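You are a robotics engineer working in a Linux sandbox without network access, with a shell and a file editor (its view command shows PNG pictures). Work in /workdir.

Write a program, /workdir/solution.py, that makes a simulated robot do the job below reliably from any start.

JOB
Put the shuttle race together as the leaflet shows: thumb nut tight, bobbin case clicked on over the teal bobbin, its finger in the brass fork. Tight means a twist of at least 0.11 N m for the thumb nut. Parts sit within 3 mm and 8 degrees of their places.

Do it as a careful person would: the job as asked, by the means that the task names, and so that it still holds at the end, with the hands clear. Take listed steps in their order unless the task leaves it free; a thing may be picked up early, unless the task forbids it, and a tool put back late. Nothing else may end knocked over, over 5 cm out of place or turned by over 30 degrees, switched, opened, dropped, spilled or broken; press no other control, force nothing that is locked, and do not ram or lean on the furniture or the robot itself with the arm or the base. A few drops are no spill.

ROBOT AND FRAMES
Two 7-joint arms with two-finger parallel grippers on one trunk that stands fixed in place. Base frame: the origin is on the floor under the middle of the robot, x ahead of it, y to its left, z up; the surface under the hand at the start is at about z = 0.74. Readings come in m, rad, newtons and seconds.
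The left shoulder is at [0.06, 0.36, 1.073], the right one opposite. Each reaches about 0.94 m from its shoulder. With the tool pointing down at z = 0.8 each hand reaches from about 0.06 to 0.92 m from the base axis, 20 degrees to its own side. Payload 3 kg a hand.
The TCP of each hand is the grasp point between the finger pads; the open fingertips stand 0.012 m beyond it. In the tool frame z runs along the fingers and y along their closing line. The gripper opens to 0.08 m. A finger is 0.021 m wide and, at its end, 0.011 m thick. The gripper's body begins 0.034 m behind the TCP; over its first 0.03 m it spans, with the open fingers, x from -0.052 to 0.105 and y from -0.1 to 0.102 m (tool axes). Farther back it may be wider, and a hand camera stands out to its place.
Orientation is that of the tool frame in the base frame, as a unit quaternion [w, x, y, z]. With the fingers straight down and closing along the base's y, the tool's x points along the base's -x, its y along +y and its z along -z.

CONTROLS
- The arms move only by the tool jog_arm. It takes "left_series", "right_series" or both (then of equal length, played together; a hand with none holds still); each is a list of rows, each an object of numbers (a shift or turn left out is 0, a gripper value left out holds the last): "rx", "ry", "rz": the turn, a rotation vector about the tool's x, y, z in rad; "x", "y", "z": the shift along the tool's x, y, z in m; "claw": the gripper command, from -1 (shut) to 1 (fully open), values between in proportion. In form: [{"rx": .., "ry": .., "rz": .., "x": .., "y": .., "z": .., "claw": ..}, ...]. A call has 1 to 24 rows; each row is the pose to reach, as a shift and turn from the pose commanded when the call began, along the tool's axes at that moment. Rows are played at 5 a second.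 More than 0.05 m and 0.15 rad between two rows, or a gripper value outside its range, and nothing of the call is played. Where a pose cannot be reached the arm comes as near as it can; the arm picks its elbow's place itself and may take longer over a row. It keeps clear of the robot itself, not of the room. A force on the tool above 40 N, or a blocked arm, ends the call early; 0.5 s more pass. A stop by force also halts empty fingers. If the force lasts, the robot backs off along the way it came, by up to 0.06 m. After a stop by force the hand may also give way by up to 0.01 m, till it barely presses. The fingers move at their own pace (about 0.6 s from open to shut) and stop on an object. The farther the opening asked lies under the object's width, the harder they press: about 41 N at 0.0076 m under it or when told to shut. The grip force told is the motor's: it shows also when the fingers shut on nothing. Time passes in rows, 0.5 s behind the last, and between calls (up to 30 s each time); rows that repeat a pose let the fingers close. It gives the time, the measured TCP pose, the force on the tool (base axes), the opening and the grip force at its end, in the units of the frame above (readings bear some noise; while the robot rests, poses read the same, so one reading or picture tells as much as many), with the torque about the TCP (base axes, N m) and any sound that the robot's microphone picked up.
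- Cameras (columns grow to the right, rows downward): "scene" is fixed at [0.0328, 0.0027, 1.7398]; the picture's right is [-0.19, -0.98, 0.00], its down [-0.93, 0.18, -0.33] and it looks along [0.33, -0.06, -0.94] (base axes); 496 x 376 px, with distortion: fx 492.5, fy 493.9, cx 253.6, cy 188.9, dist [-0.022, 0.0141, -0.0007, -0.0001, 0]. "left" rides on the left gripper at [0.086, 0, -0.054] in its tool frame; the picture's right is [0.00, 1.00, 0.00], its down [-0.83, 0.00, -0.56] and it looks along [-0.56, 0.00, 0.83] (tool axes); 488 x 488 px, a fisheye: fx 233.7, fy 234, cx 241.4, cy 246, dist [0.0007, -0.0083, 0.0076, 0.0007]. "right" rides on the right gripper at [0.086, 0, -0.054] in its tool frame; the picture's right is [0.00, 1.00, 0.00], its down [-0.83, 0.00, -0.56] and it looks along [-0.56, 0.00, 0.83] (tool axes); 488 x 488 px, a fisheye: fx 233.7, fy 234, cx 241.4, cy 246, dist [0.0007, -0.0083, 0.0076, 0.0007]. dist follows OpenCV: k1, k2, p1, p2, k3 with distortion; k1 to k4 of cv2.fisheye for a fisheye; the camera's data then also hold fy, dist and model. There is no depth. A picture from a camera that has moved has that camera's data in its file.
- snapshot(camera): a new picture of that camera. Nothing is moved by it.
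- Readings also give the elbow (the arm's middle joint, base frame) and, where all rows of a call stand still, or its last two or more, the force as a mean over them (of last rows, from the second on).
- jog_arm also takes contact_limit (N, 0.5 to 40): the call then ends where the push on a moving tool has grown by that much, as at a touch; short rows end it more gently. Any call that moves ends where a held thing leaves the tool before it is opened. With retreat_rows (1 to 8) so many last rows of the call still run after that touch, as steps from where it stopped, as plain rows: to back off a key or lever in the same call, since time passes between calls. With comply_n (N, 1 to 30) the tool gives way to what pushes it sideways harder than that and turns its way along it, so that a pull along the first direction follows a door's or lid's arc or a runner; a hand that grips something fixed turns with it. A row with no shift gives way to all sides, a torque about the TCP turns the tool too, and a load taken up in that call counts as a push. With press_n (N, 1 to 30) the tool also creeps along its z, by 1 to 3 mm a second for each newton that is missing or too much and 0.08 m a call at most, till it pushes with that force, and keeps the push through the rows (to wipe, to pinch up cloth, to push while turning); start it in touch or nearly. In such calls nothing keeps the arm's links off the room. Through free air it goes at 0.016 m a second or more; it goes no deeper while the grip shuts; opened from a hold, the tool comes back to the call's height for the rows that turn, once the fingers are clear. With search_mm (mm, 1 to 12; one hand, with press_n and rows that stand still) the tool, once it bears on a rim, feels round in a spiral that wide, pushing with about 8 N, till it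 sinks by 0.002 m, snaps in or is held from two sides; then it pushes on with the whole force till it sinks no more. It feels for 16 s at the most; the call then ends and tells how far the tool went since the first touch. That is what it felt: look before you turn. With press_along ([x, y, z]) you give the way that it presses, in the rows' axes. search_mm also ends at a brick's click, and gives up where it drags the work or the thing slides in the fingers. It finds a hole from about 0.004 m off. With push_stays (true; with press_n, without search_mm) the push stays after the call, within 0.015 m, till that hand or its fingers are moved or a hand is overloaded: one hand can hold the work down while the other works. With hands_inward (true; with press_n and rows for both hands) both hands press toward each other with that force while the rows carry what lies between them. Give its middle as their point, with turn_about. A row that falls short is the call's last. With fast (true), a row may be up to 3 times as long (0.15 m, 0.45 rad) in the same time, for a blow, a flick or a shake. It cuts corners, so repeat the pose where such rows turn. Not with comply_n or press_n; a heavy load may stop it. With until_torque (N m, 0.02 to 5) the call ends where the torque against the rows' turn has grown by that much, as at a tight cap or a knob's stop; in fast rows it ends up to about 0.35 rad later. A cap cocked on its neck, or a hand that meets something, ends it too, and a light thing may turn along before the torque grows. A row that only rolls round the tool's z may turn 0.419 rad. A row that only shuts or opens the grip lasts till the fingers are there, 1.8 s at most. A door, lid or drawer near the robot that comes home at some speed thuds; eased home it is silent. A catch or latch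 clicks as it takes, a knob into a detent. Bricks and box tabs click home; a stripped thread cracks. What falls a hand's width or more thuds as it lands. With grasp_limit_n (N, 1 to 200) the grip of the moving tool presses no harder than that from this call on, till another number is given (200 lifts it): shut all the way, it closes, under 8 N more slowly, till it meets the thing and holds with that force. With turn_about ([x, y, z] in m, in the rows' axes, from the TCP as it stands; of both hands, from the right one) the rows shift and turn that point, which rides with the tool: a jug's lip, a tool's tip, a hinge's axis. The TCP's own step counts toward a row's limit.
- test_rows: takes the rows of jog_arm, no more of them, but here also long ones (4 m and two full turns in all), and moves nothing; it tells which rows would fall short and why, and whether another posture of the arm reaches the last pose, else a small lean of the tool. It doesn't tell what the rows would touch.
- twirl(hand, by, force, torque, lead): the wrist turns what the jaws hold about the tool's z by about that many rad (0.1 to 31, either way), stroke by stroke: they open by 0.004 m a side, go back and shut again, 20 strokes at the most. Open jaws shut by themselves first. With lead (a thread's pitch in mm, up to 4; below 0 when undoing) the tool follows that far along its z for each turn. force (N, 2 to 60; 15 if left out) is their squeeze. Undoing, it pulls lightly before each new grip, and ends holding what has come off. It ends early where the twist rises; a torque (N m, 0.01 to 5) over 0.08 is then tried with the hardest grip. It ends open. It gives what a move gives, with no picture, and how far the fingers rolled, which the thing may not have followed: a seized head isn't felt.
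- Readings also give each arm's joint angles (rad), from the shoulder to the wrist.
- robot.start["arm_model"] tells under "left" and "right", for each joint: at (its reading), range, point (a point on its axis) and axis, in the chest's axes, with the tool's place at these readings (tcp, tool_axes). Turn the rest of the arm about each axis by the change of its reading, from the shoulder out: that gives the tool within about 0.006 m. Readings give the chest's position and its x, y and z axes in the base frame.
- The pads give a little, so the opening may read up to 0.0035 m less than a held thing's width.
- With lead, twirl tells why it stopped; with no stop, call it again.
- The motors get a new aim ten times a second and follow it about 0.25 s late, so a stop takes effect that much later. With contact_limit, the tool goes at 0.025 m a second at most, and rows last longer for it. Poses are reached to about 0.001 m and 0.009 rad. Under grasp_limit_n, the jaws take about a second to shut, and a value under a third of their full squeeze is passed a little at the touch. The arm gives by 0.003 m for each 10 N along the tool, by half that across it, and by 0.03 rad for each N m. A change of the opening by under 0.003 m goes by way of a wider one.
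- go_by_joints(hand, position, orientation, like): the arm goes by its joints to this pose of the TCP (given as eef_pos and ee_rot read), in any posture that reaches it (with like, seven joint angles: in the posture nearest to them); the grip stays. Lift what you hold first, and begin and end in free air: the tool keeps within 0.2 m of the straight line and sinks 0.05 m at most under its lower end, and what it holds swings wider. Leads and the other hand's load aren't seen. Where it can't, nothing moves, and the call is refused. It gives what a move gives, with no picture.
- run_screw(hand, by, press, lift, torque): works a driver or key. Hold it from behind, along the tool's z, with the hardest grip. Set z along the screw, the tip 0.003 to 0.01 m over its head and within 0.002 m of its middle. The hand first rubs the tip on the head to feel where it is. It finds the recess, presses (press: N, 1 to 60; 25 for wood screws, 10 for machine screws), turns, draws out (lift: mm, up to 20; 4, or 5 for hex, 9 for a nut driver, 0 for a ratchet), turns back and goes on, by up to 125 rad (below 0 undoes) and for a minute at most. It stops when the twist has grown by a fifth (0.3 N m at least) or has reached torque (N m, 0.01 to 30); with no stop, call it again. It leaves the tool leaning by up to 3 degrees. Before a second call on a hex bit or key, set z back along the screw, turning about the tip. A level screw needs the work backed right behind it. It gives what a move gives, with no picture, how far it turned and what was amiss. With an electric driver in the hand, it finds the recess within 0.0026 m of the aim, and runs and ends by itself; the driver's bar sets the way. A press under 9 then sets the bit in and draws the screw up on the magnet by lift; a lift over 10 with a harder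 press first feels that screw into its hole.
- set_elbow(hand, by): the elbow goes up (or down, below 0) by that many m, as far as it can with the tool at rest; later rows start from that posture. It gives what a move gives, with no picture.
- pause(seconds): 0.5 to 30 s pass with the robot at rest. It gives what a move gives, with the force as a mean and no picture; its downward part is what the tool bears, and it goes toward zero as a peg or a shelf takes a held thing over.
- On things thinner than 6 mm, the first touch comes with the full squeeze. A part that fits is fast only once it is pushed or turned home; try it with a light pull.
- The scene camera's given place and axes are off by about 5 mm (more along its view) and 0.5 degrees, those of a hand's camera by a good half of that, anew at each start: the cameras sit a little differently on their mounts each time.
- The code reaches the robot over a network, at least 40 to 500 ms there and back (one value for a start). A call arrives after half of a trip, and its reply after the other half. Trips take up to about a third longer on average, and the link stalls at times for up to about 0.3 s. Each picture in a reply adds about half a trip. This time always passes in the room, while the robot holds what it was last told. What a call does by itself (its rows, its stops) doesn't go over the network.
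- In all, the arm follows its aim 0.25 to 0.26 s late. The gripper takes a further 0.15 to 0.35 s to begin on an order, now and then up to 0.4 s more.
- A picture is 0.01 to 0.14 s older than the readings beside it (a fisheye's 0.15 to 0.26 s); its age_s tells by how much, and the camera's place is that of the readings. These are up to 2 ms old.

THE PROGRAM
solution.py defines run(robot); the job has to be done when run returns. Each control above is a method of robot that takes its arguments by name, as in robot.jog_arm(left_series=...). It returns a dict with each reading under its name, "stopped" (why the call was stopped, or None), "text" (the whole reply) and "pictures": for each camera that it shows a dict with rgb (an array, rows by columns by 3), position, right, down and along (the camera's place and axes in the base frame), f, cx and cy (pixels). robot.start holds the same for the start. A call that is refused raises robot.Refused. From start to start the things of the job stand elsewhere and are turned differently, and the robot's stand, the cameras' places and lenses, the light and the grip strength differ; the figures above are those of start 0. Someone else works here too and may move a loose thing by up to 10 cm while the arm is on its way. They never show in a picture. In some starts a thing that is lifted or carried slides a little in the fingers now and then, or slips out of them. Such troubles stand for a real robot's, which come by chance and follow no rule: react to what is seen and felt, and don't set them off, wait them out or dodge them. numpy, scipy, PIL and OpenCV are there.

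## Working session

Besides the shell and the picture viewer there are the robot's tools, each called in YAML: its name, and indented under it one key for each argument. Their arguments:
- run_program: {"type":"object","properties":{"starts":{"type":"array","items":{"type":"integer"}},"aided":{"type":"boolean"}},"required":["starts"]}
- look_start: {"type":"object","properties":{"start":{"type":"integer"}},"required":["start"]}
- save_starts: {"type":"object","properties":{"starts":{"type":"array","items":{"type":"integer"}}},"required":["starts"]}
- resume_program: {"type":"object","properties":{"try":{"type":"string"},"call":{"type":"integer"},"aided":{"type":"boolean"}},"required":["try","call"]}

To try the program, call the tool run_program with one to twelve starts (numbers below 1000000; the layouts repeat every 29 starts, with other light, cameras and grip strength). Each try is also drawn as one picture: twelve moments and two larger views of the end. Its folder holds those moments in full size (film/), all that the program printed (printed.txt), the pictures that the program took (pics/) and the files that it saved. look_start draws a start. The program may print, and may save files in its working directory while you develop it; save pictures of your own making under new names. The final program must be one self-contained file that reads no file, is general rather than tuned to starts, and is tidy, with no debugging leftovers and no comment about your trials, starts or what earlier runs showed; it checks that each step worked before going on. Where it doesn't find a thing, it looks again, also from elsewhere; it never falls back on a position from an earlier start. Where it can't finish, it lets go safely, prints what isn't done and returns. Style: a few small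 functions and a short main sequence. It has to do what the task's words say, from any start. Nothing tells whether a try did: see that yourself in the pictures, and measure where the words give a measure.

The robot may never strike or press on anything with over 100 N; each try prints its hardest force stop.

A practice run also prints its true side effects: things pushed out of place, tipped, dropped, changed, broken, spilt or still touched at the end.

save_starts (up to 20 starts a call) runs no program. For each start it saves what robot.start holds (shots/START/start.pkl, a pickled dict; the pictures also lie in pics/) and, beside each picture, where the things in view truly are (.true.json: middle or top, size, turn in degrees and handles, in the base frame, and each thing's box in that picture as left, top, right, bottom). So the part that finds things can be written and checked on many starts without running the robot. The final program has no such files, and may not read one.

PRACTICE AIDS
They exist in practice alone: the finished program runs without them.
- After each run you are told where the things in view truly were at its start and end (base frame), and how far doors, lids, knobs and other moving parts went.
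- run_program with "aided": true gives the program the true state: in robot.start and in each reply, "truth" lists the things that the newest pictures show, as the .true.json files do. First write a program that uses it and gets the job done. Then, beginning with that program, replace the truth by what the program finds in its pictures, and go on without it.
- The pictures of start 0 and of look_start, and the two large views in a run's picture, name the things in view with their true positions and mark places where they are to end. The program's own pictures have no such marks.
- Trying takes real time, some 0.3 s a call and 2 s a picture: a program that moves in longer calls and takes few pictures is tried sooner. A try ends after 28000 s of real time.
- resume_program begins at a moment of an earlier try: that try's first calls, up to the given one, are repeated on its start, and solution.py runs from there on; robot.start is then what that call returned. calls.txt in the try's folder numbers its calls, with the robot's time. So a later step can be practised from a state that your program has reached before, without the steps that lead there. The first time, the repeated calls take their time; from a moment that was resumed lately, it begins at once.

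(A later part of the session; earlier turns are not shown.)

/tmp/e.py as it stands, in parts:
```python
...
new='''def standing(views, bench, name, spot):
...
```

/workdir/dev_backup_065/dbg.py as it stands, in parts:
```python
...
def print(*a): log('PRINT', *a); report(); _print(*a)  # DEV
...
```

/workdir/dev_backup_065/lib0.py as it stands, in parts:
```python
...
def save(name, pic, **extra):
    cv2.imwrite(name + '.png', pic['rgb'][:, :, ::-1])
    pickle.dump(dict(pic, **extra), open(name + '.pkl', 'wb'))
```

View /workdir/view/ends075.png

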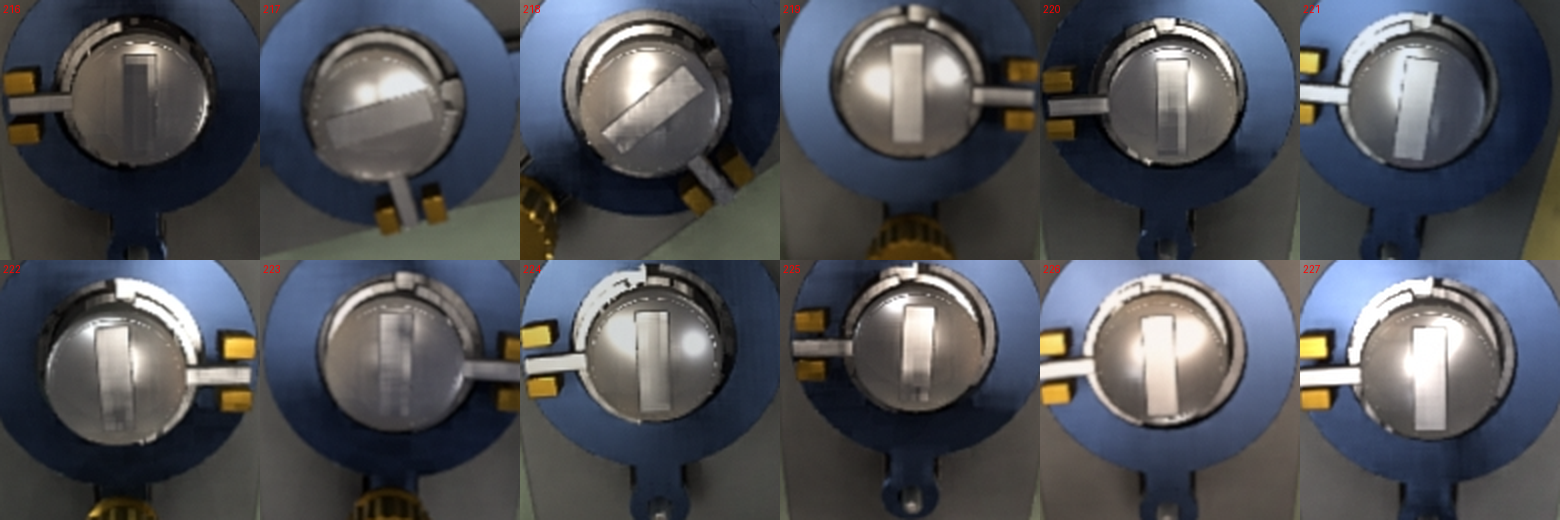

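run_program:
  starts: [228,229,230,231,232,233,234,235,236,237,238,240]
  aided: false

```text
start 228: the program ran to its end; ended at 638 s after 355 calls; force stops 0; side effects: none; picture: runs/076_start228/film.png
truly, at the start (base frame, m): shuttle race middle [0.479, 0.125, 0.761], turned 95.0 degrees; shuttle hook middle [0.428, -0.33, 0.749], turned 45.0 degrees; teal bobbin middle [0.634, 0.037, 0.746], turned -170.0 degrees; race ring middle [0.447, -0.05, 0.757], turned 169.0 degrees; thumb nut middle [0.394, -0.175, 0.748], turned 86.0 degrees; bobbin case middle [0.392, -0.23, 0.749], turned -71.0 degrees; green long-sleeved top middle [0.753, -0.403, 0.769]; shuttle parts tray middle [0.525, -0.16, 0.747], turned -90.0 degrees; leaflet middle [0.793, 0.059, 0.873], turned -94.0 degrees; yellow t-shirt middle [0.756, 0.399, 0.777]
truly, at the end (base frame, m): shuttle race middle [0.479, 0.125, 0.761], turned 96.0 degrees; shuttle hook middle [0.475, 0.125, 0.771], turned 94.0 degrees; teal bobbin middle [0.479, 0.125, 0.77], turned -153.0 degrees; race ring middle [0.478, 0.125, 0.774], turned 96.0 degrees; thumb nut middle [0.475, 0.162, 0.781], turned 91.0 degrees; bobbin case middle [0.473, 0.125, 0.773], turned 95.0 degrees
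Looking again: stopped in row 24 (right hand): the held thing left the tool; the commanded pose is now the measured one.
The shuttle race is together.

start 229: the program ran to its end; ended at 817 s after 430 calls; force stops 0; side effects: none; picture: runs/076_start229/film.png
truly, at the start (base frame, m): shuttle race middle [0.557, 0.084, 0.761], turned -109.0 degrees; shuttle hook middle [0.455, -0.002, 0.749], turned -43.0 degrees; teal bobbin middle [0.666, -0.029, 0.746], turned -55.0 degrees; race ring middle [0.676, -0.182, 0.756], turned 18.0 degrees; thumb nut middle [0.651, -0.392, 0.748], turned -54.0 degrees; bobbin case middle [0.548, -0.078, 0.749], turned 59.0 degrees; shuttle parts tray middle [0.575, -0.21, 0.747], turned -90.0 degrees; green long-sleeved top middle [0.803, -0.453, 0.769]
truly, at the end (base frame, m): shuttle race middle [0.556, 0.083, 0.761], turned -110.0 degrees; shuttle hook middle [0.559, 0.083, 0.771], turned -111.0 degrees; teal bobbin middle [0.556, 0.084, 0.77], turned -54.0 degrees; race ring middle [0.555, 0.083, 0.774], turned -110.0 degrees; thumb nut middle [0.544, 0.048, 0.781], turned -16.0 degrees; bobbin case middle [0.561, 0.082, 0.773], turned -109.0 degrees
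Looking again: the nut does not go in.
The shuttle race is together.

start 230: the program ran to its end; ended at 845 s after 426 calls; force stops 0; side effects: none; picture: runs/076_start230/film.png
truly, at the start (base frame, m): shuttle race middle [0.347, 0.208, 0.761], turned 74.0 degrees; shuttle hook middle [0.307, -0.248, 0.749], turned 13.0 degrees; teal bobbin middle [0.356, 0.032, 0.746], turned 105.0 degrees; race ring middle [0.392, -0.062, 0.756], turned -95.0 degrees; thumb nut middle [0.313, -0.006, 0.748], turned 32.0 degrees; bobbin case middle [0.4, -0.316, 0.749], turned 90.0 degrees; leaflet middle [0.671, -0.014, 0.873], turned -96.0 degrees; shuttle parts tray middle [0.428, -0.148, 0.747], turned -90.0 degrees; yellow t-shirt middle [0.656, 0.4, 0.777]; green long-sleeved top middle [0.653, -0.403, 0.769]
truly, at the end (base frame, m): shuttle race middle [0.347, 0.208, 0.761], turned 74.0 degrees; shuttle hook middle [0.344, 0.21, 0.771], turned 73.0 degrees; teal bobbin middle [0.347, 0.208, 0.77], turned 107.0 degrees; race ring middle [0.347, 0.208, 0.774], turned 75.0 degrees; thumb nut middle [0.357, 0.244, 0.781], turned 9.0 degrees; bobbin case middle [0.341, 0.21, 0.773], turned 75.0 degrees
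Looking again: the hook slid to the fingertips.
Looking again: stopped in row 3 (right hand): the held thing left the tool; the commanded pose is now the measured one.
Looking again: stopped in row 3 (right hand): the held thing left the tool; the commanded pose is now the measured one.
Looking again: the case did not come up.
The shuttle race is together.

start 231: the program ran to its end; ended at 712 s after 373 calls; force stops 0; side effects: none; picture: runs/076_start231/film.png
truly, at the start (base frame, m): shuttle race middle [0.471, 0.304, 0.761], turned 179.0 degrees; shuttle hook middle [0.5, 0.1, 0.749], turned 177.0 degrees; teal bobbin middle [0.402, 0.211, 0.746], turned 91.0 degrees; race ring middle [0.342, 0.021, 0.757], turned 57.0 degrees; thumb nut middle [0.346, 0.139, 0.748], turned 64.0 degrees; bobbin case middle [0.36, -0.143, 0.755], turned -38.0 degrees; leaflet middle [0.709, 0.089, 0.873], turned -92.0 degrees; shuttle parts tray middle [0.425, -0.06, 0.747], turned -90.0 degrees; yellow t-shirt middle [0.656, 0.5, 0.777]
truly, at the end (base frame, m): shuttle race middle [0.471, 0.304, 0.761], turned 179.0 degrees; shuttle hook middle [0.472, 0.3, 0.771], turned 177.0 degrees; race ring middle [0.471, 0.303, 0.774], turned 179.0 degrees; thumb nut middle [0.434, 0.305, 0.781], turned 75.0 degrees; bobbin case middle [0.472, 0.298, 0.773], turned 179.0 degrees
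The shuttle race is together.

start 232: the program ran to its end; ended at 737 s after 380 calls; force stops 0; side effects: none; picture: runs/076_start232/film.png
truly, at the start (base frame, m): shuttle race middle [0.485, 0.091, 0.761], turned 89.0 degrees; shuttle hook middle [0.309, -0.269, 0.749], turned -90.0 degrees; teal bobbin middle [0.332, -0.028, 0.746], turned 93.0 degrees; race ring middle [0.453, -0.161, 0.757], turned 71.0 degrees; thumb nut middle [0.317, -0.113, 0.748], turned -129.0 degrees; bobbin case middle [0.373, -0.096, 0.749], turned -127.0 degrees; yellow t-shirt middle [0.656, 0.3, 0.777]; shuttle parts tray middle [0.424, -0.268, 0.747], turned -88.0 degrees; leaflet middle [0.683, -0.118, 0.873], turned -90.0 degrees; green long-sleeved top middle [0.653, -0.503, 0.769]
truly, at the end (base frame, m): shuttle race middle [0.485, 0.092, 0.761], turned 90.0 degrees; shuttle hook middle [0.482, 0.092, 0.771], turned 92.0 degrees; race ring middle [0.485, 0.093, 0.774], turned 90.0 degrees; thumb nut middle [0.485, 0.129, 0.781], turned -112.0 degrees; bobbin case middle [0.479, 0.092, 0.773], turned 90.0 degrees
The shuttle race is together.

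start 233: the program ran to its end; ended at 627 s after 357 calls; force stops 0; side effects: none; picture: runs/076_start233/film.png
truly, at the start (base frame, m): shuttle race middle [0.605, -0.076, 0.761], turned -8.0 degrees; shuttle hook middle [0.647, -0.209, 0.749], turned -94.0 degrees; teal bobbin middle [0.606, -0.385, 0.746], turned -108.0 degrees; race ring middle [0.49, 0.071, 0.746], turned -139.0 degrees; thumb nut middle [0.635, -0.319, 0.748], turned -35.0 degrees; bobbin case middle [0.511, -0.334, 0.755], turned 46.0 degrees; shuttle parts tray middle [0.525, -0.26, 0.747], turned -90.0 degrees; green long-sleeved top middle [0.753, -0.503, 0.769]; leaflet middle [0.813, -0.154, 0.873], turned -99.0 degrees
truly, at the end (base frame, m): shuttle race middle [0.605, -0.076, 0.761], turned -10.0 degrees; shuttle hook middle [0.606, -0.073, 0.771], turned -12.0 degrees; race ring middle [0.605, -0.076, 0.774], turned -10.0 degrees; thumb nut middle [0.641, -0.082, 0.781], turned -37.0 degrees; bobbin case middle [0.606, -0.07, 0.773], turned -9.0 degrees
Looking again: a finger met something beside the bobbin.
The shuttle race is together.

start 234: the program ran to its end; ended at 634 s after 351 calls; force stops 0; side effects: none; picture: runs/076_start234/film.png
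truly, at the start (base frame, m): shuttle race middle [0.481, 0.012, 0.761], turned 160.0 degrees; shuttle hook middle [0.629, 0.013, 0.749], turned -20.0 degrees; teal bobbin middle [0.65, -0.106, 0.746], turned 116.0 degrees; race ring middle [0.468, 0.131, 0.746], turned -88.0 degrees; thumb nut middle [0.534, 0.12, 0.748], turned 28.0 degrees; bobbin case middle [0.516, -0.344, 0.749], turned 176.0 degrees; shuttle parts tray middle [0.48, -0.204, 0.747], turned -89.0 degrees; green long-sleeved top middle [0.753, -0.453, 0.769]; leaflet middle [0.806, -0.072, 0.873], turned -92.0 degrees; yellow t-shirt middle [0.756, 0.349, 0.777]
truly, at the end (base frame, m): shuttle race middle [0.48, 0.012, 0.761], turned 160.0 degrees; shuttle hook middle [0.479, 0.01, 0.771], turned 158.0 degrees; race ring middle [0.479, 0.012, 0.774], turned 160.0 degrees; thumb nut middle [0.445, 0.025, 0.781], turned 8.0 degrees; bobbin case middle [0.478, 0.007, 0.773], turned 159.0 degrees
The shuttle race is together.

start 235: the program ran to its end; ended at 740 s after 410 calls; force stops 0; side effects: none; picture: runs/076_start235/film.png
truly, at the start (base frame, m): shuttle race middle [0.457, -0.014, 0.761], turned 140.0 degrees; shuttle hook middle [0.493, -0.248, 0.755], turned 127.0 degrees; teal bobbin middle [0.627, -0.11, 0.746], turned 4.0 degrees; race ring middle [0.614, -0.208, 0.755], turned -104.0 degrees; thumb nut middle [0.581, -0.002, 0.748], turned 7.0 degrees; bobbin case middle [0.669, -0.352, 0.749], turned -171.0 degrees; shuttle parts tray middle [0.515, -0.274, 0.747], turned -85.0 degrees; yellow t-shirt middle [0.756, 0.3, 0.777]
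truly, at the end (base frame, m): shuttle race middle [0.456, -0.014, 0.761], turned 140.0 degrees; shuttle hook middle [0.454, -0.016, 0.771], turned 139.0 degrees; teal bobbin middle [0.456, -0.014, 0.77], turned 23.0 degrees; race ring middle [0.456, -0.013, 0.774], turned 140.0 degrees; thumb nut middle [0.428, 0.01, 0.781], turned -10.0 degrees; bobbin case middle [0.452, -0.018, 0.773], turned 139.0 degrees
Looking again: the nut slid to the fingertips.
The shuttle race is together.

start 236: the program ran to its end; ended at 902 s after 543 calls; force stops 0; side effects: none; picture: runs/076_start236/film.png
truly, at the start (base frame, m): shuttle race middle [0.468, 0.323, 0.761], turned 174.0 degrees; shuttle hook middle [0.395, -0.196, 0.749], turned -32.0 degrees; teal bobbin middle [0.421, 0.135, 0.746], turned 168.0 degrees; race ring middle [0.524, 0.004, 0.759], turned 166.0 degrees; thumb nut middle [0.507, 0.135, 0.748], turned 0.0 degrees; bobbin case middle [0.592, 0.092, 0.749], turned -14.0 degrees; shuttle parts tray middle [0.44, -0.04, 0.747], turned -92.0 degrees; leaflet middle [0.766, 0.082, 0.873], turned -81.0 degrees; yellow t-shirt middle [0.706, 0.499, 0.777]
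truly, at the end (base frame, m): shuttle race middle [0.466, 0.323, 0.761], turned 174.0 degrees; shuttle hook middle [0.466, 0.32, 0.771], turned 175.0 degrees; race ring middle [0.466, 0.323, 0.774], turned 174.0 degrees; thumb nut middle [0.429, 0.327, 0.781], turned 5.0 degrees; bobbin case middle [0.466, 0.318, 0.773], turned 174.0 degrees
Looking again: stopped in row 9 (left hand): the held thing left the tool; the commanded pose is now the measured one.
Looking again: stopped in row 3 (left hand): the held thing left the tool; the commanded pose is now the measured one.
Looking again: the hook slid to the fingertips.
Looking again: stopped in row 6 (left hand): the held thing left the tool; the commanded pose is now the measured one.
Looking again: stopped in row 10 (left hand): the held thing left the tool; the commanded pose is now the measured one.
Looking again: stopped in row 7 (left hand): the held thing left the tool; the commanded pose is now the measured one.
The shuttle race is together.

start 237: the program ran to its end; ended at 753 s after 393 calls; force stops 0; side effects: none; picture: runs/076_start237/film.png
truly, at the start (base frame, m): shuttle race middle [0.421, 0.14, 0.761], turned -153.0 degrees; shuttle hook middle [0.589, -0.216, 0.749], turned 126.0 degrees; teal bobbin middle [0.527, -0.339, 0.746], turned -35.0 degrees; race ring middle [0.545, -0.123, 0.759], turned 151.0 degrees; thumb nut middle [0.352, -0.036, 0.748], turned -69.0 degrees; bobbin case middle [0.571, 0.13, 0.749], turned -43.0 degrees; yellow t-shirt middle [0.706, 0.349, 0.777]; shuttle parts tray middle [0.475, -0.21, 0.747], turned -90.0 degrees; green long-sleeved top middle [0.703, -0.453, 0.769]; leaflet middle [0.744, -0.084, 0.873], turned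 -92.0 degrees
truly, at the end (base frame, m): shuttle race middle [0.365, 0.074, 0.761], turned -157.0 degrees; shuttle hook middle [0.367, 0.071, 0.771], turned -160.0 degrees; race ring middle [0.366, 0.074, 0.774], turned -157.0 degrees; thumb nut middle [0.331, 0.06, 0.781], turned -79.0 degrees; bobbin case middle [0.368, 0.068, 0.773], turned -158.0 degrees
Looking again: the bobbin is no longer there.
The shuttle race is together.

start 238: the program ran to its end; ended at 646 s after 348 calls; force stops 0; side effects: none; picture: runs/076_start238/film.png
truly, at the start (base frame, m): shuttle race middle [0.406, 0.001, 0.761], turned -71.0 degrees; shuttle hook middle [0.465, -0.435, 0.749], turned -26.0 degrees; teal bobbin middle [0.59, -0.042, 0.746], turned -72.0 degrees; race ring middle [0.533, -0.245, 0.76], turned -46.0 degrees; thumb nut middle [0.497, -0.07, 0.748], turned -176.0 degrees; bobbin case middle [0.495, -0.112, 0.75], turned -5.0 degrees; yellow t-shirt middle [0.706, 0.299, 0.777]; shuttle parts tray middle [0.475, -0.26, 0.747], turned -90.0 degrees; leaflet middle [0.756, -0.115, 0.873], turned -92.0 degrees
truly, at the end (base frame, m): shuttle race middle [0.501, 0.028, 0.761], turned -73.0 degrees; shuttle hook middle [0.505, 0.029, 0.771], turned -73.0 degrees; teal bobbin middle [0.502, 0.028, 0.77], turned -55.0 degrees; race ring middle [0.502, 0.027, 0.774], turned -74.0 degrees; thumb nut middle [0.512, -0.008, 0.781], turned 171.0 degrees; bobbin case middle [0.507, 0.029, 0.773], turned -73.0 degrees
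The shuttle race is together.

start 240: the program ran to its end; ended at 651 s after 328 calls; force stops 0; side effects: none; picture: runs/076_start240/film.png
truly, at the start (base frame, m): shuttle race middle [0.479, 0.08, 0.761], turned 104.0 degrees; shuttle hook middle [0.543, -0.03, 0.749], turned -175.0 degrees; teal bobbin middle [0.369, 0.131, 0.746], turned -142.0 degrees; race ring middle [0.308, -0.036, 0.746], turned 100.0 degrees; thumb nut middle [0.48, -0.366, 0.748], turned 73.0 degrees; bobbin case middle [0.29, -0.272, 0.749], turned 49.0 degrees; green long-sleeved top middle [0.653, -0.453, 0.769]; yellow t-shirt middle [0.656, 0.35, 0.777]; leaflet middle [0.709, -0.073, 0.873], turned -91.0 degrees; shuttle parts tray middle [0.425, -0.21, 0.747], turned -90.0 degrees
truly, at the end (base frame, m): shuttle race middle [0.478, 0.079, 0.761], turned 105.0 degrees; shuttle hook middle [0.475, 0.078, 0.771], turned 104.0 degrees; race ring middle [0.478, 0.078, 0.774], turned 105.0 degrees; thumb nut middle [0.469, 0.115, 0.781], turned 106.0 degrees; bobbin case middle [0.473, 0.077, 0.773], turned 105.0 degrees
The shuttle race is together.
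```

```bash
cd /workdir && cmp solution.py dev/final_v4.py && echo same && wc -l solution.py && ls runs | tail -15 && ls runs/076_* | head -40 && ls view | tail
```

```text
same
1288 solution.py
075_start225
075_start226
075_start227
076_start228
076_start229
076_start230
076_start231
076_start232
076_start233
076_start234
076_start235
076_start236
076_start237
076_start238
076_start240
runs/076_start228:
calls.txt
film
film.png
pics
printed.txt
solution.py

runs/076_start229:
calls.txt
film
film.png
pics
printed.txt
solution.py

runs/076_start230:
calls.txt
film
film.png
pics
printed.txt
solution.py

runs/076_start231:
calls.txt
film
film.png
pics
printed.txt
solution.py

runs/076_start232:
calls.txt
film
film.png
pics
printed.txt
solution.py

ends075.png
hook.png
leafA.png
leafB.png
nut.png
race.png
ring.png
scene0.png
scene1.png
scene2.png
```

```bash
cd /workdir && for d in runs/076_*; do echo $d $(ls $d/pics/*.png | tail -3 | xargs -n1 basename) ; tail -2 $d/printed.txt; done; python3 - <<'E'
from PIL import Image
print(Image.open('/workdir/view/ends075.png').size)
E
```

```text
runs/076_start228 382_right.png 390_right.png 394_right.png
Looking again: stopped in row 24 (right hand): the held thing left the tool; the commanded pose is now the measured one.
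The shuttle race is together.
runs/076_start229 460_right.png 467_right.png 471_right.png
Looking again: the nut does not go in.
The shuttle race is together.
runs/076_start230 460_right.png 467_right.png 470_right.png
Looking again: the case did not come up.
The shuttle race is together.
runs/076_start231 402_left.png 409_left.png 412_left.png
The shuttle race is together.
runs/076_start232 412_left.png 419_left.png 423_left.png
The shuttle race is together.
runs/076_start233 388_right.png 394_right.png 399_right.png
Looking again: a finger met something beside the bobbin.
The shuttle race is together.
runs/076_start234 379_right.png 386_right.png 391_right.png
The shuttle race is together.
runs/076_start235 440_right.png 447_right.png 451_right.png
Looking again: the nut slid to the fingertips.
The shuttle race is together.
runs/076_start236 580_left.png 586_left.png 589_left.png
Looking again: stopped in row 7 (left hand): the held thing left the tool; the commanded pose is now the measured one.
The shuttle race is together.
runs/076_start237 421_left.png 429_left.png 433_left.png
Looking again: the bobbin is no longer there.
The shuttle race is together.
runs/076_start238 378_right.png 385_right.png 388_right.png
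The shuttle race is together.
runs/076_start240 357_left.png 363_left.png 367_left.png
The shuttle race is together.
(1560, 520)
```

View /workdir/view/ends075.png

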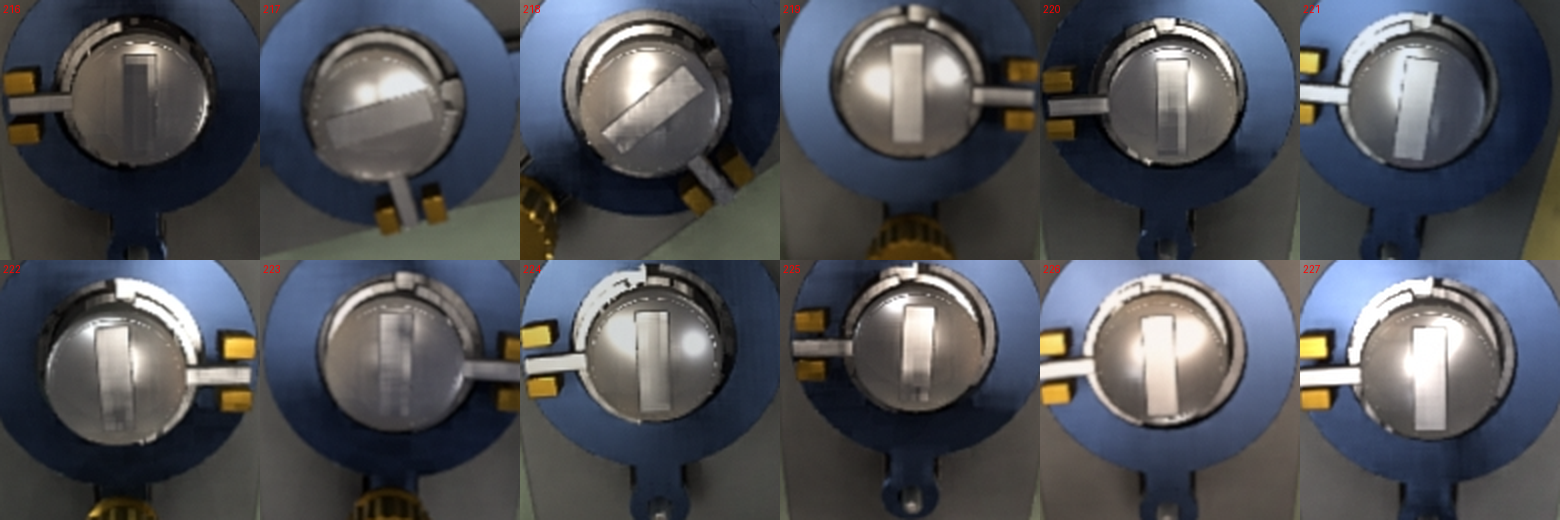

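```bash
cd /workdir && python3 - <<'E'
import glob,os
from PIL import Image, ImageDraw
ds=sorted(glob.glob('runs/076_*'))
S=390
sheet=Image.new('RGB',(4*S,3*S))
for i,d in enumerate(ds):
    p=sorted(glob.glob(d+'/pics/*.png'))
    p=[x for x in p if 'scene' not in x][-2]
    im=Image.open(p).convert('RGB').crop((144,130,344,330)).resize((S,S),Image.LANCZOS)
    ImageDraw.Draw(im).text((4,4),d[-3:],fill=(255,0,0))
    sheet.paste(im,((i%4)*S,(i//4)*S))
sheet.save('view/ends076.png')
E
for d in runs/075_* runs/076_*; do cmp -s $d/solution.py solution.py || echo "DIFF $d"; done; grep -h "" runs/075_*/printed.txt runs/076_*/printed.txt | sed 's/row [0-9]*/row N/; s/(left hand)\|(right hand)//' | sort | uniq -c
```

```text
      1 Looking again: a finger met something beside the bobbin.
     14 Looking again: stopped in row N : the held thing left the tool; the commanded pose is now the measured one.
      2 Looking again: the bobbin is no longer there.
      1 Looking again: the case did not come up.
      2 Looking again: the hook slid to the fingertips.
      1 Looking again: the nut does not go in.
      1 Looking again: the nut slid to the fingertips.
     24 The shuttle race is together.
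```

View /workdir/view/ends076.png

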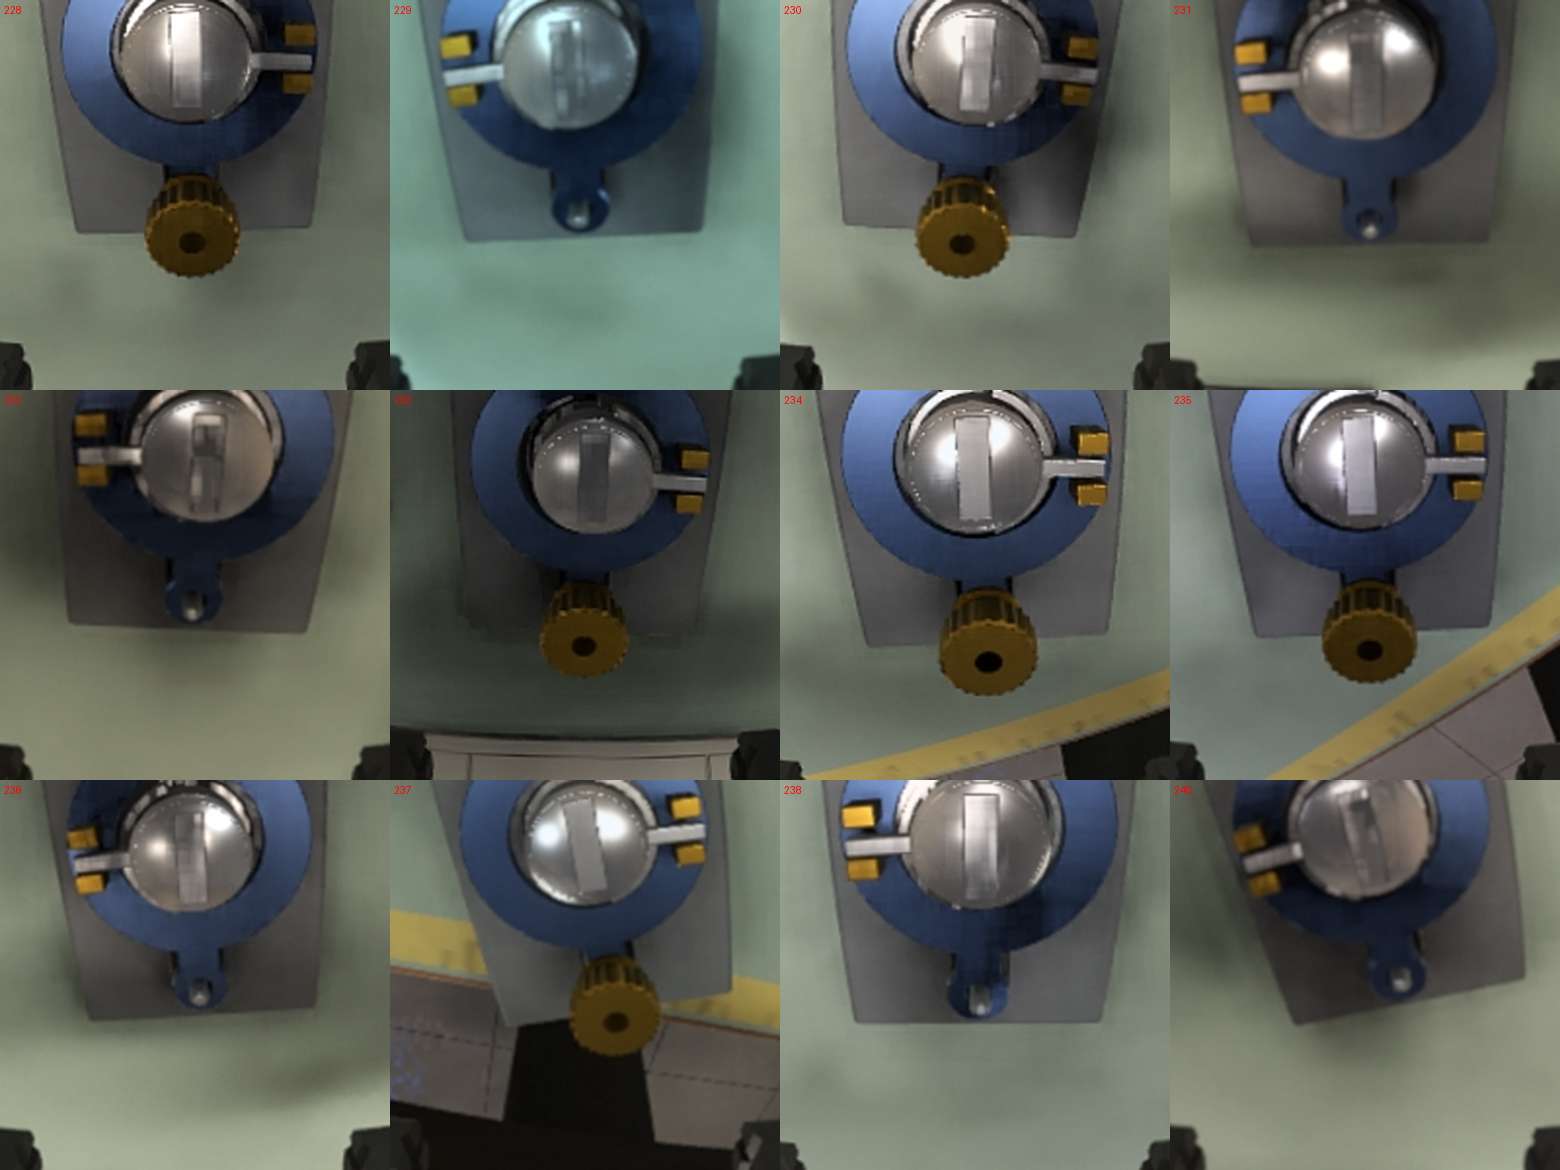

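View /workdir/runs/076_start237/film.png

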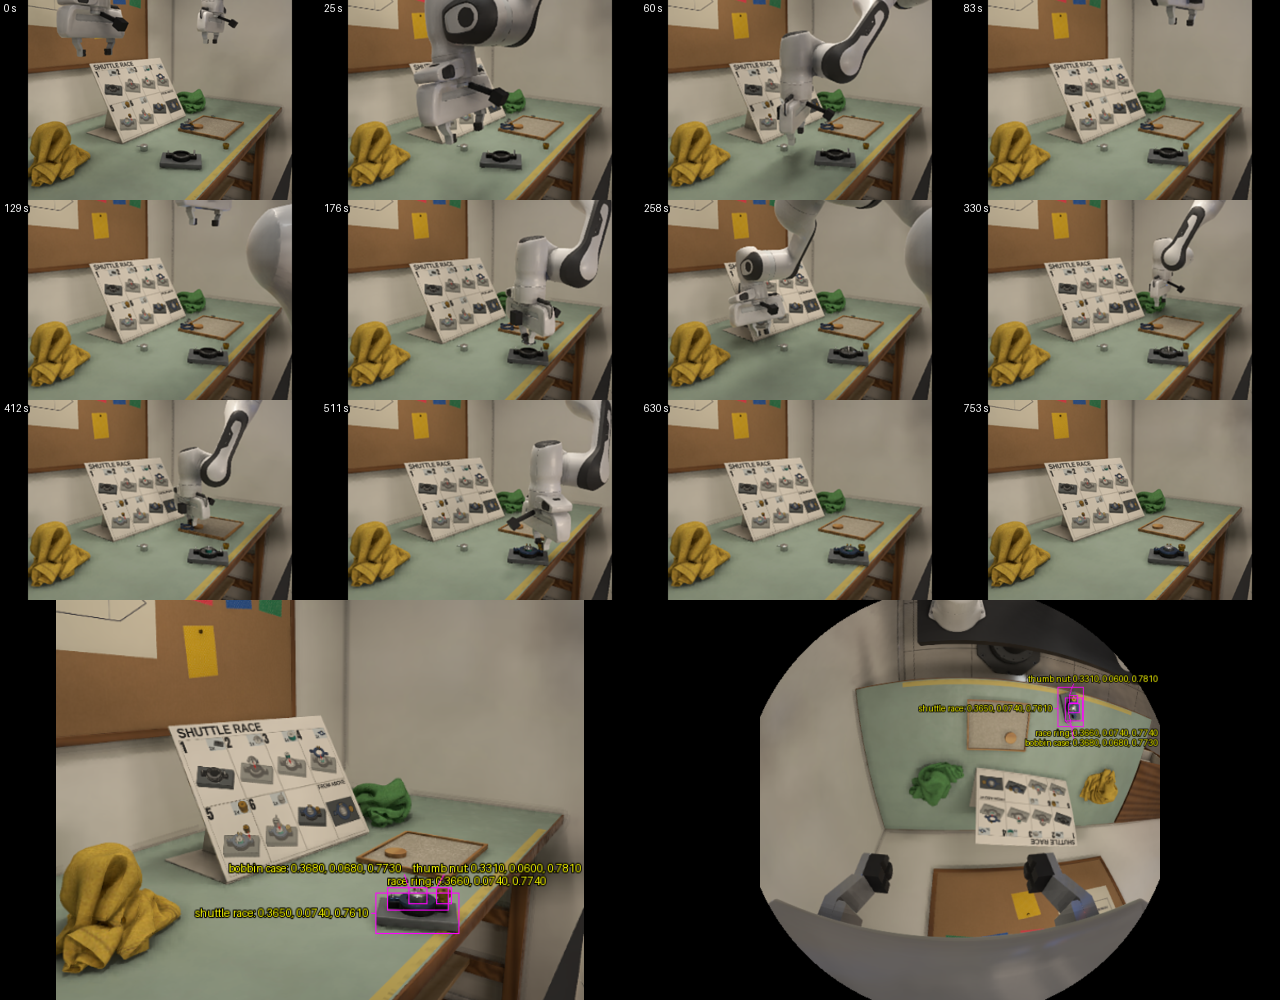

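View /workdir/runs/076_start238/film.png

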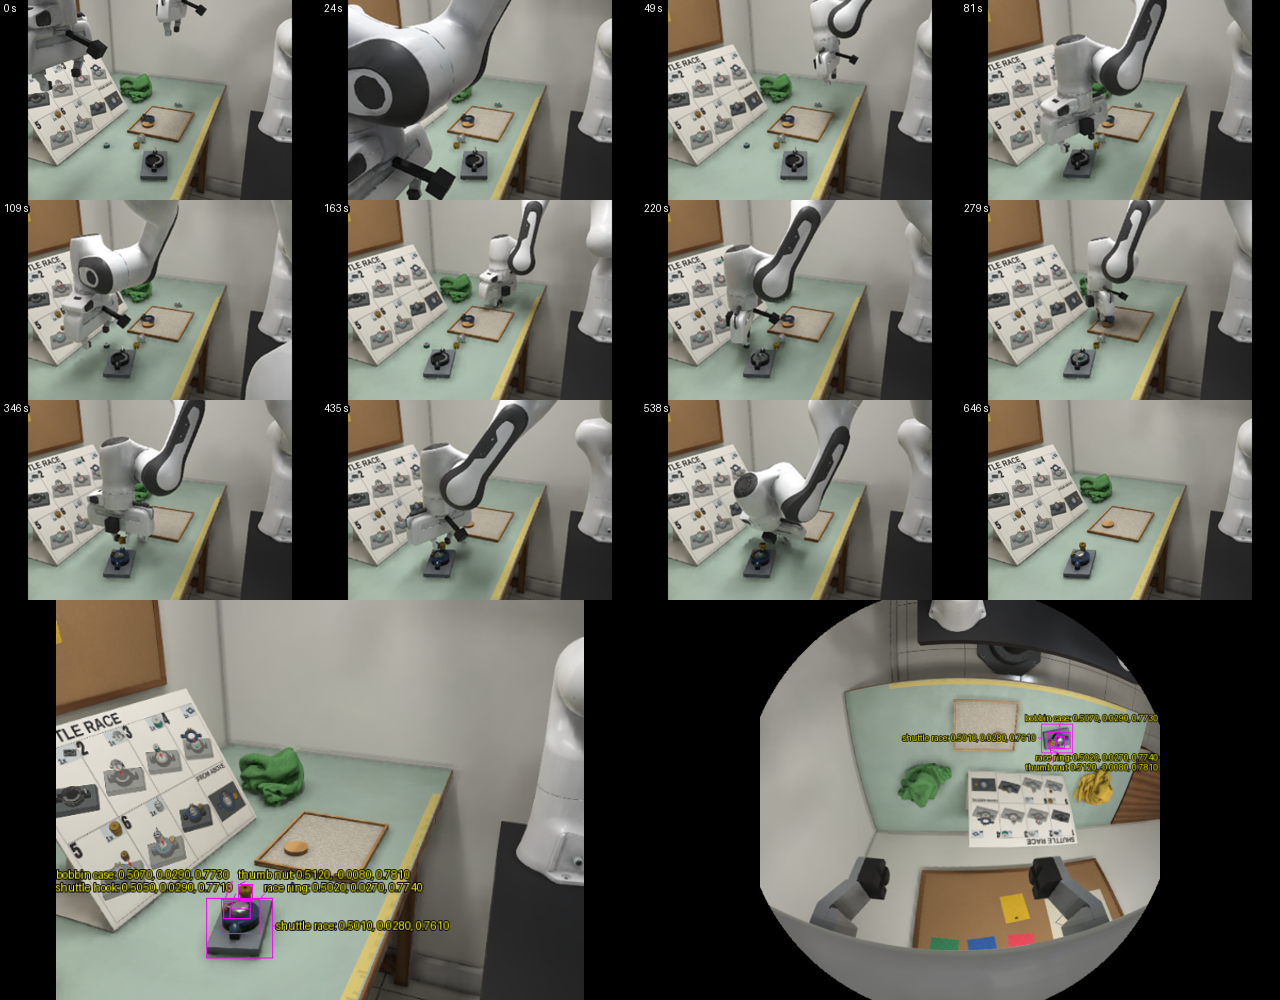

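```bash
cd /workdir && for s in 237 238; do echo == $s; cat runs/076_start$s/printed.txt; head -45 runs/076_start$s/calls.txt | cut -c1-150; ls runs/076_start$s/pics/*.png | head -20 | xargs -n1 basename | tr '\n' ' '; ls runs/076_start$s/film; done
```

```text
== 237
Looking again: the bobbin is no longer there.
The shuttle race is together.
1 1.6 s jog_arm
2 3.1 s go_by_joints
3 4.5 s jog_arm
4 6.1 s go_by_joints
5 9.9 s jog_arm
6 10.9 s pause
7 12.0 s pause
8 12.1 s snapshot
9 14.6 s jog_arm
10 15.7 s pause
11 16.7 s pause
12 16.8 s snapshot
13 19.2 s jog_arm
14 20.2 s pause
15 21.3 s pause
16 21.3 s snapshot
17 23.8 s jog_arm
18 24.9 s pause
19 24.9 s snapshot
20 27.6 s jog_arm
21 28.9 s go_by_joints
22 32.6 s jog_arm
23 33.7 s pause
24 34.8 s pause
25 34.8 s snapshot
26 37.4 s jog_arm
27 38.4 s pause
28 38.5 s snapshot
29 40.9 s jog_arm
30 41.9 s pause
31 42.0 s snapshot
32 44.4 s jog_arm
33 45.5 s pause
34 46.5 s pause
35 46.6 s snapshot
36 60.4 s jog_arm
37 61.4 s pause
38 62.5 s pause
39 62.6 s snapshot
40 65.7 s jog_arm
41 66.8 s set_elbow
42 67.9 s pause
43 67.9 s snapshot
44 72.4 s jog_arm
45 73.5 s set_elbow
000_left.png 000_right.png 000_scene.png 010_left.png 014_left.png 019_left.png 023_left.png 030_right.png 034_right.png 037_right.png 042_right.png 047_right.png 052_right.png 057_right.png 062_right.png 071_left.png 075_left.png 079_left.png 082_left.png 089_right.png 00_0s.png
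01_25s.png
02_60s.png
03_83s.png
04_129s.png
05_176s.png
06_258s.png
07_330s.png
08_412s.png
09_511s.png
10_630s.png
11_753s.png
== 238
The shuttle race is together.
1 1.6 s jog_arm
2 3.3 s go_by_joints
3 5.1 s jog_arm
4 6.8 s go_by_joints
5 10.6 s jog_arm
6 11.8 s pause
7 12.9 s pause
8 13.0 s snapshot
9 15.4 s jog_arm
10 16.6 s pause
11 17.7 s pause
12 17.8 s snapshot
13 20.3 s jog_arm
14 21.4 s pause
15 21.5 s snapshot
16 24.0 s jog_arm
17 25.1 s pause
18 26.3 s pause
19 26.4 s snapshot
20 29.2 s jog_arm
21 31.4 s go_by_joints
22 35.3 s jog_arm
23 36.5 s pause
24 36.6 s snapshot
25 39.0 s jog_arm
26 40.2 s pause
27 40.3 s snapshot
28 42.8 s jog_arm
29 43.9 s pause
30 45.0 s pause
31 45.1 s snapshot
32 47.6 s jog_arm
33 48.7 s pause
34 49.8 s pause
35 49.9 s snapshot
36 64.1 s jog_arm
37 65.2 s pause
38 66.3 s pause
39 66.4 s snapshot
40 69.3 s jog_arm
41 70.4 s pause
42 70.5 s snapshot
43 75.1 s jog_arm
44 76.4 s set_elbow
45 77.5 s pause
000_left.png 000_right.png 000_scene.png 010_left.png 015_left.png 018_left.png 023_left.png 030_right.png 033_right.png 038_right.png 043_right.png 048_right.png 052_right.png 057_right.png 063_right.png 072_left.png 076_left.png 080_left.png 083_left.png 091_right.png 00_0s.png
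01_24s.png
02_49s.png
03_81s.png
04_109s.png
05_163s.png
06_220s.png
07_279s.png
08_346s.png
09_435s.png
10_538s.png
11_646s.png
```

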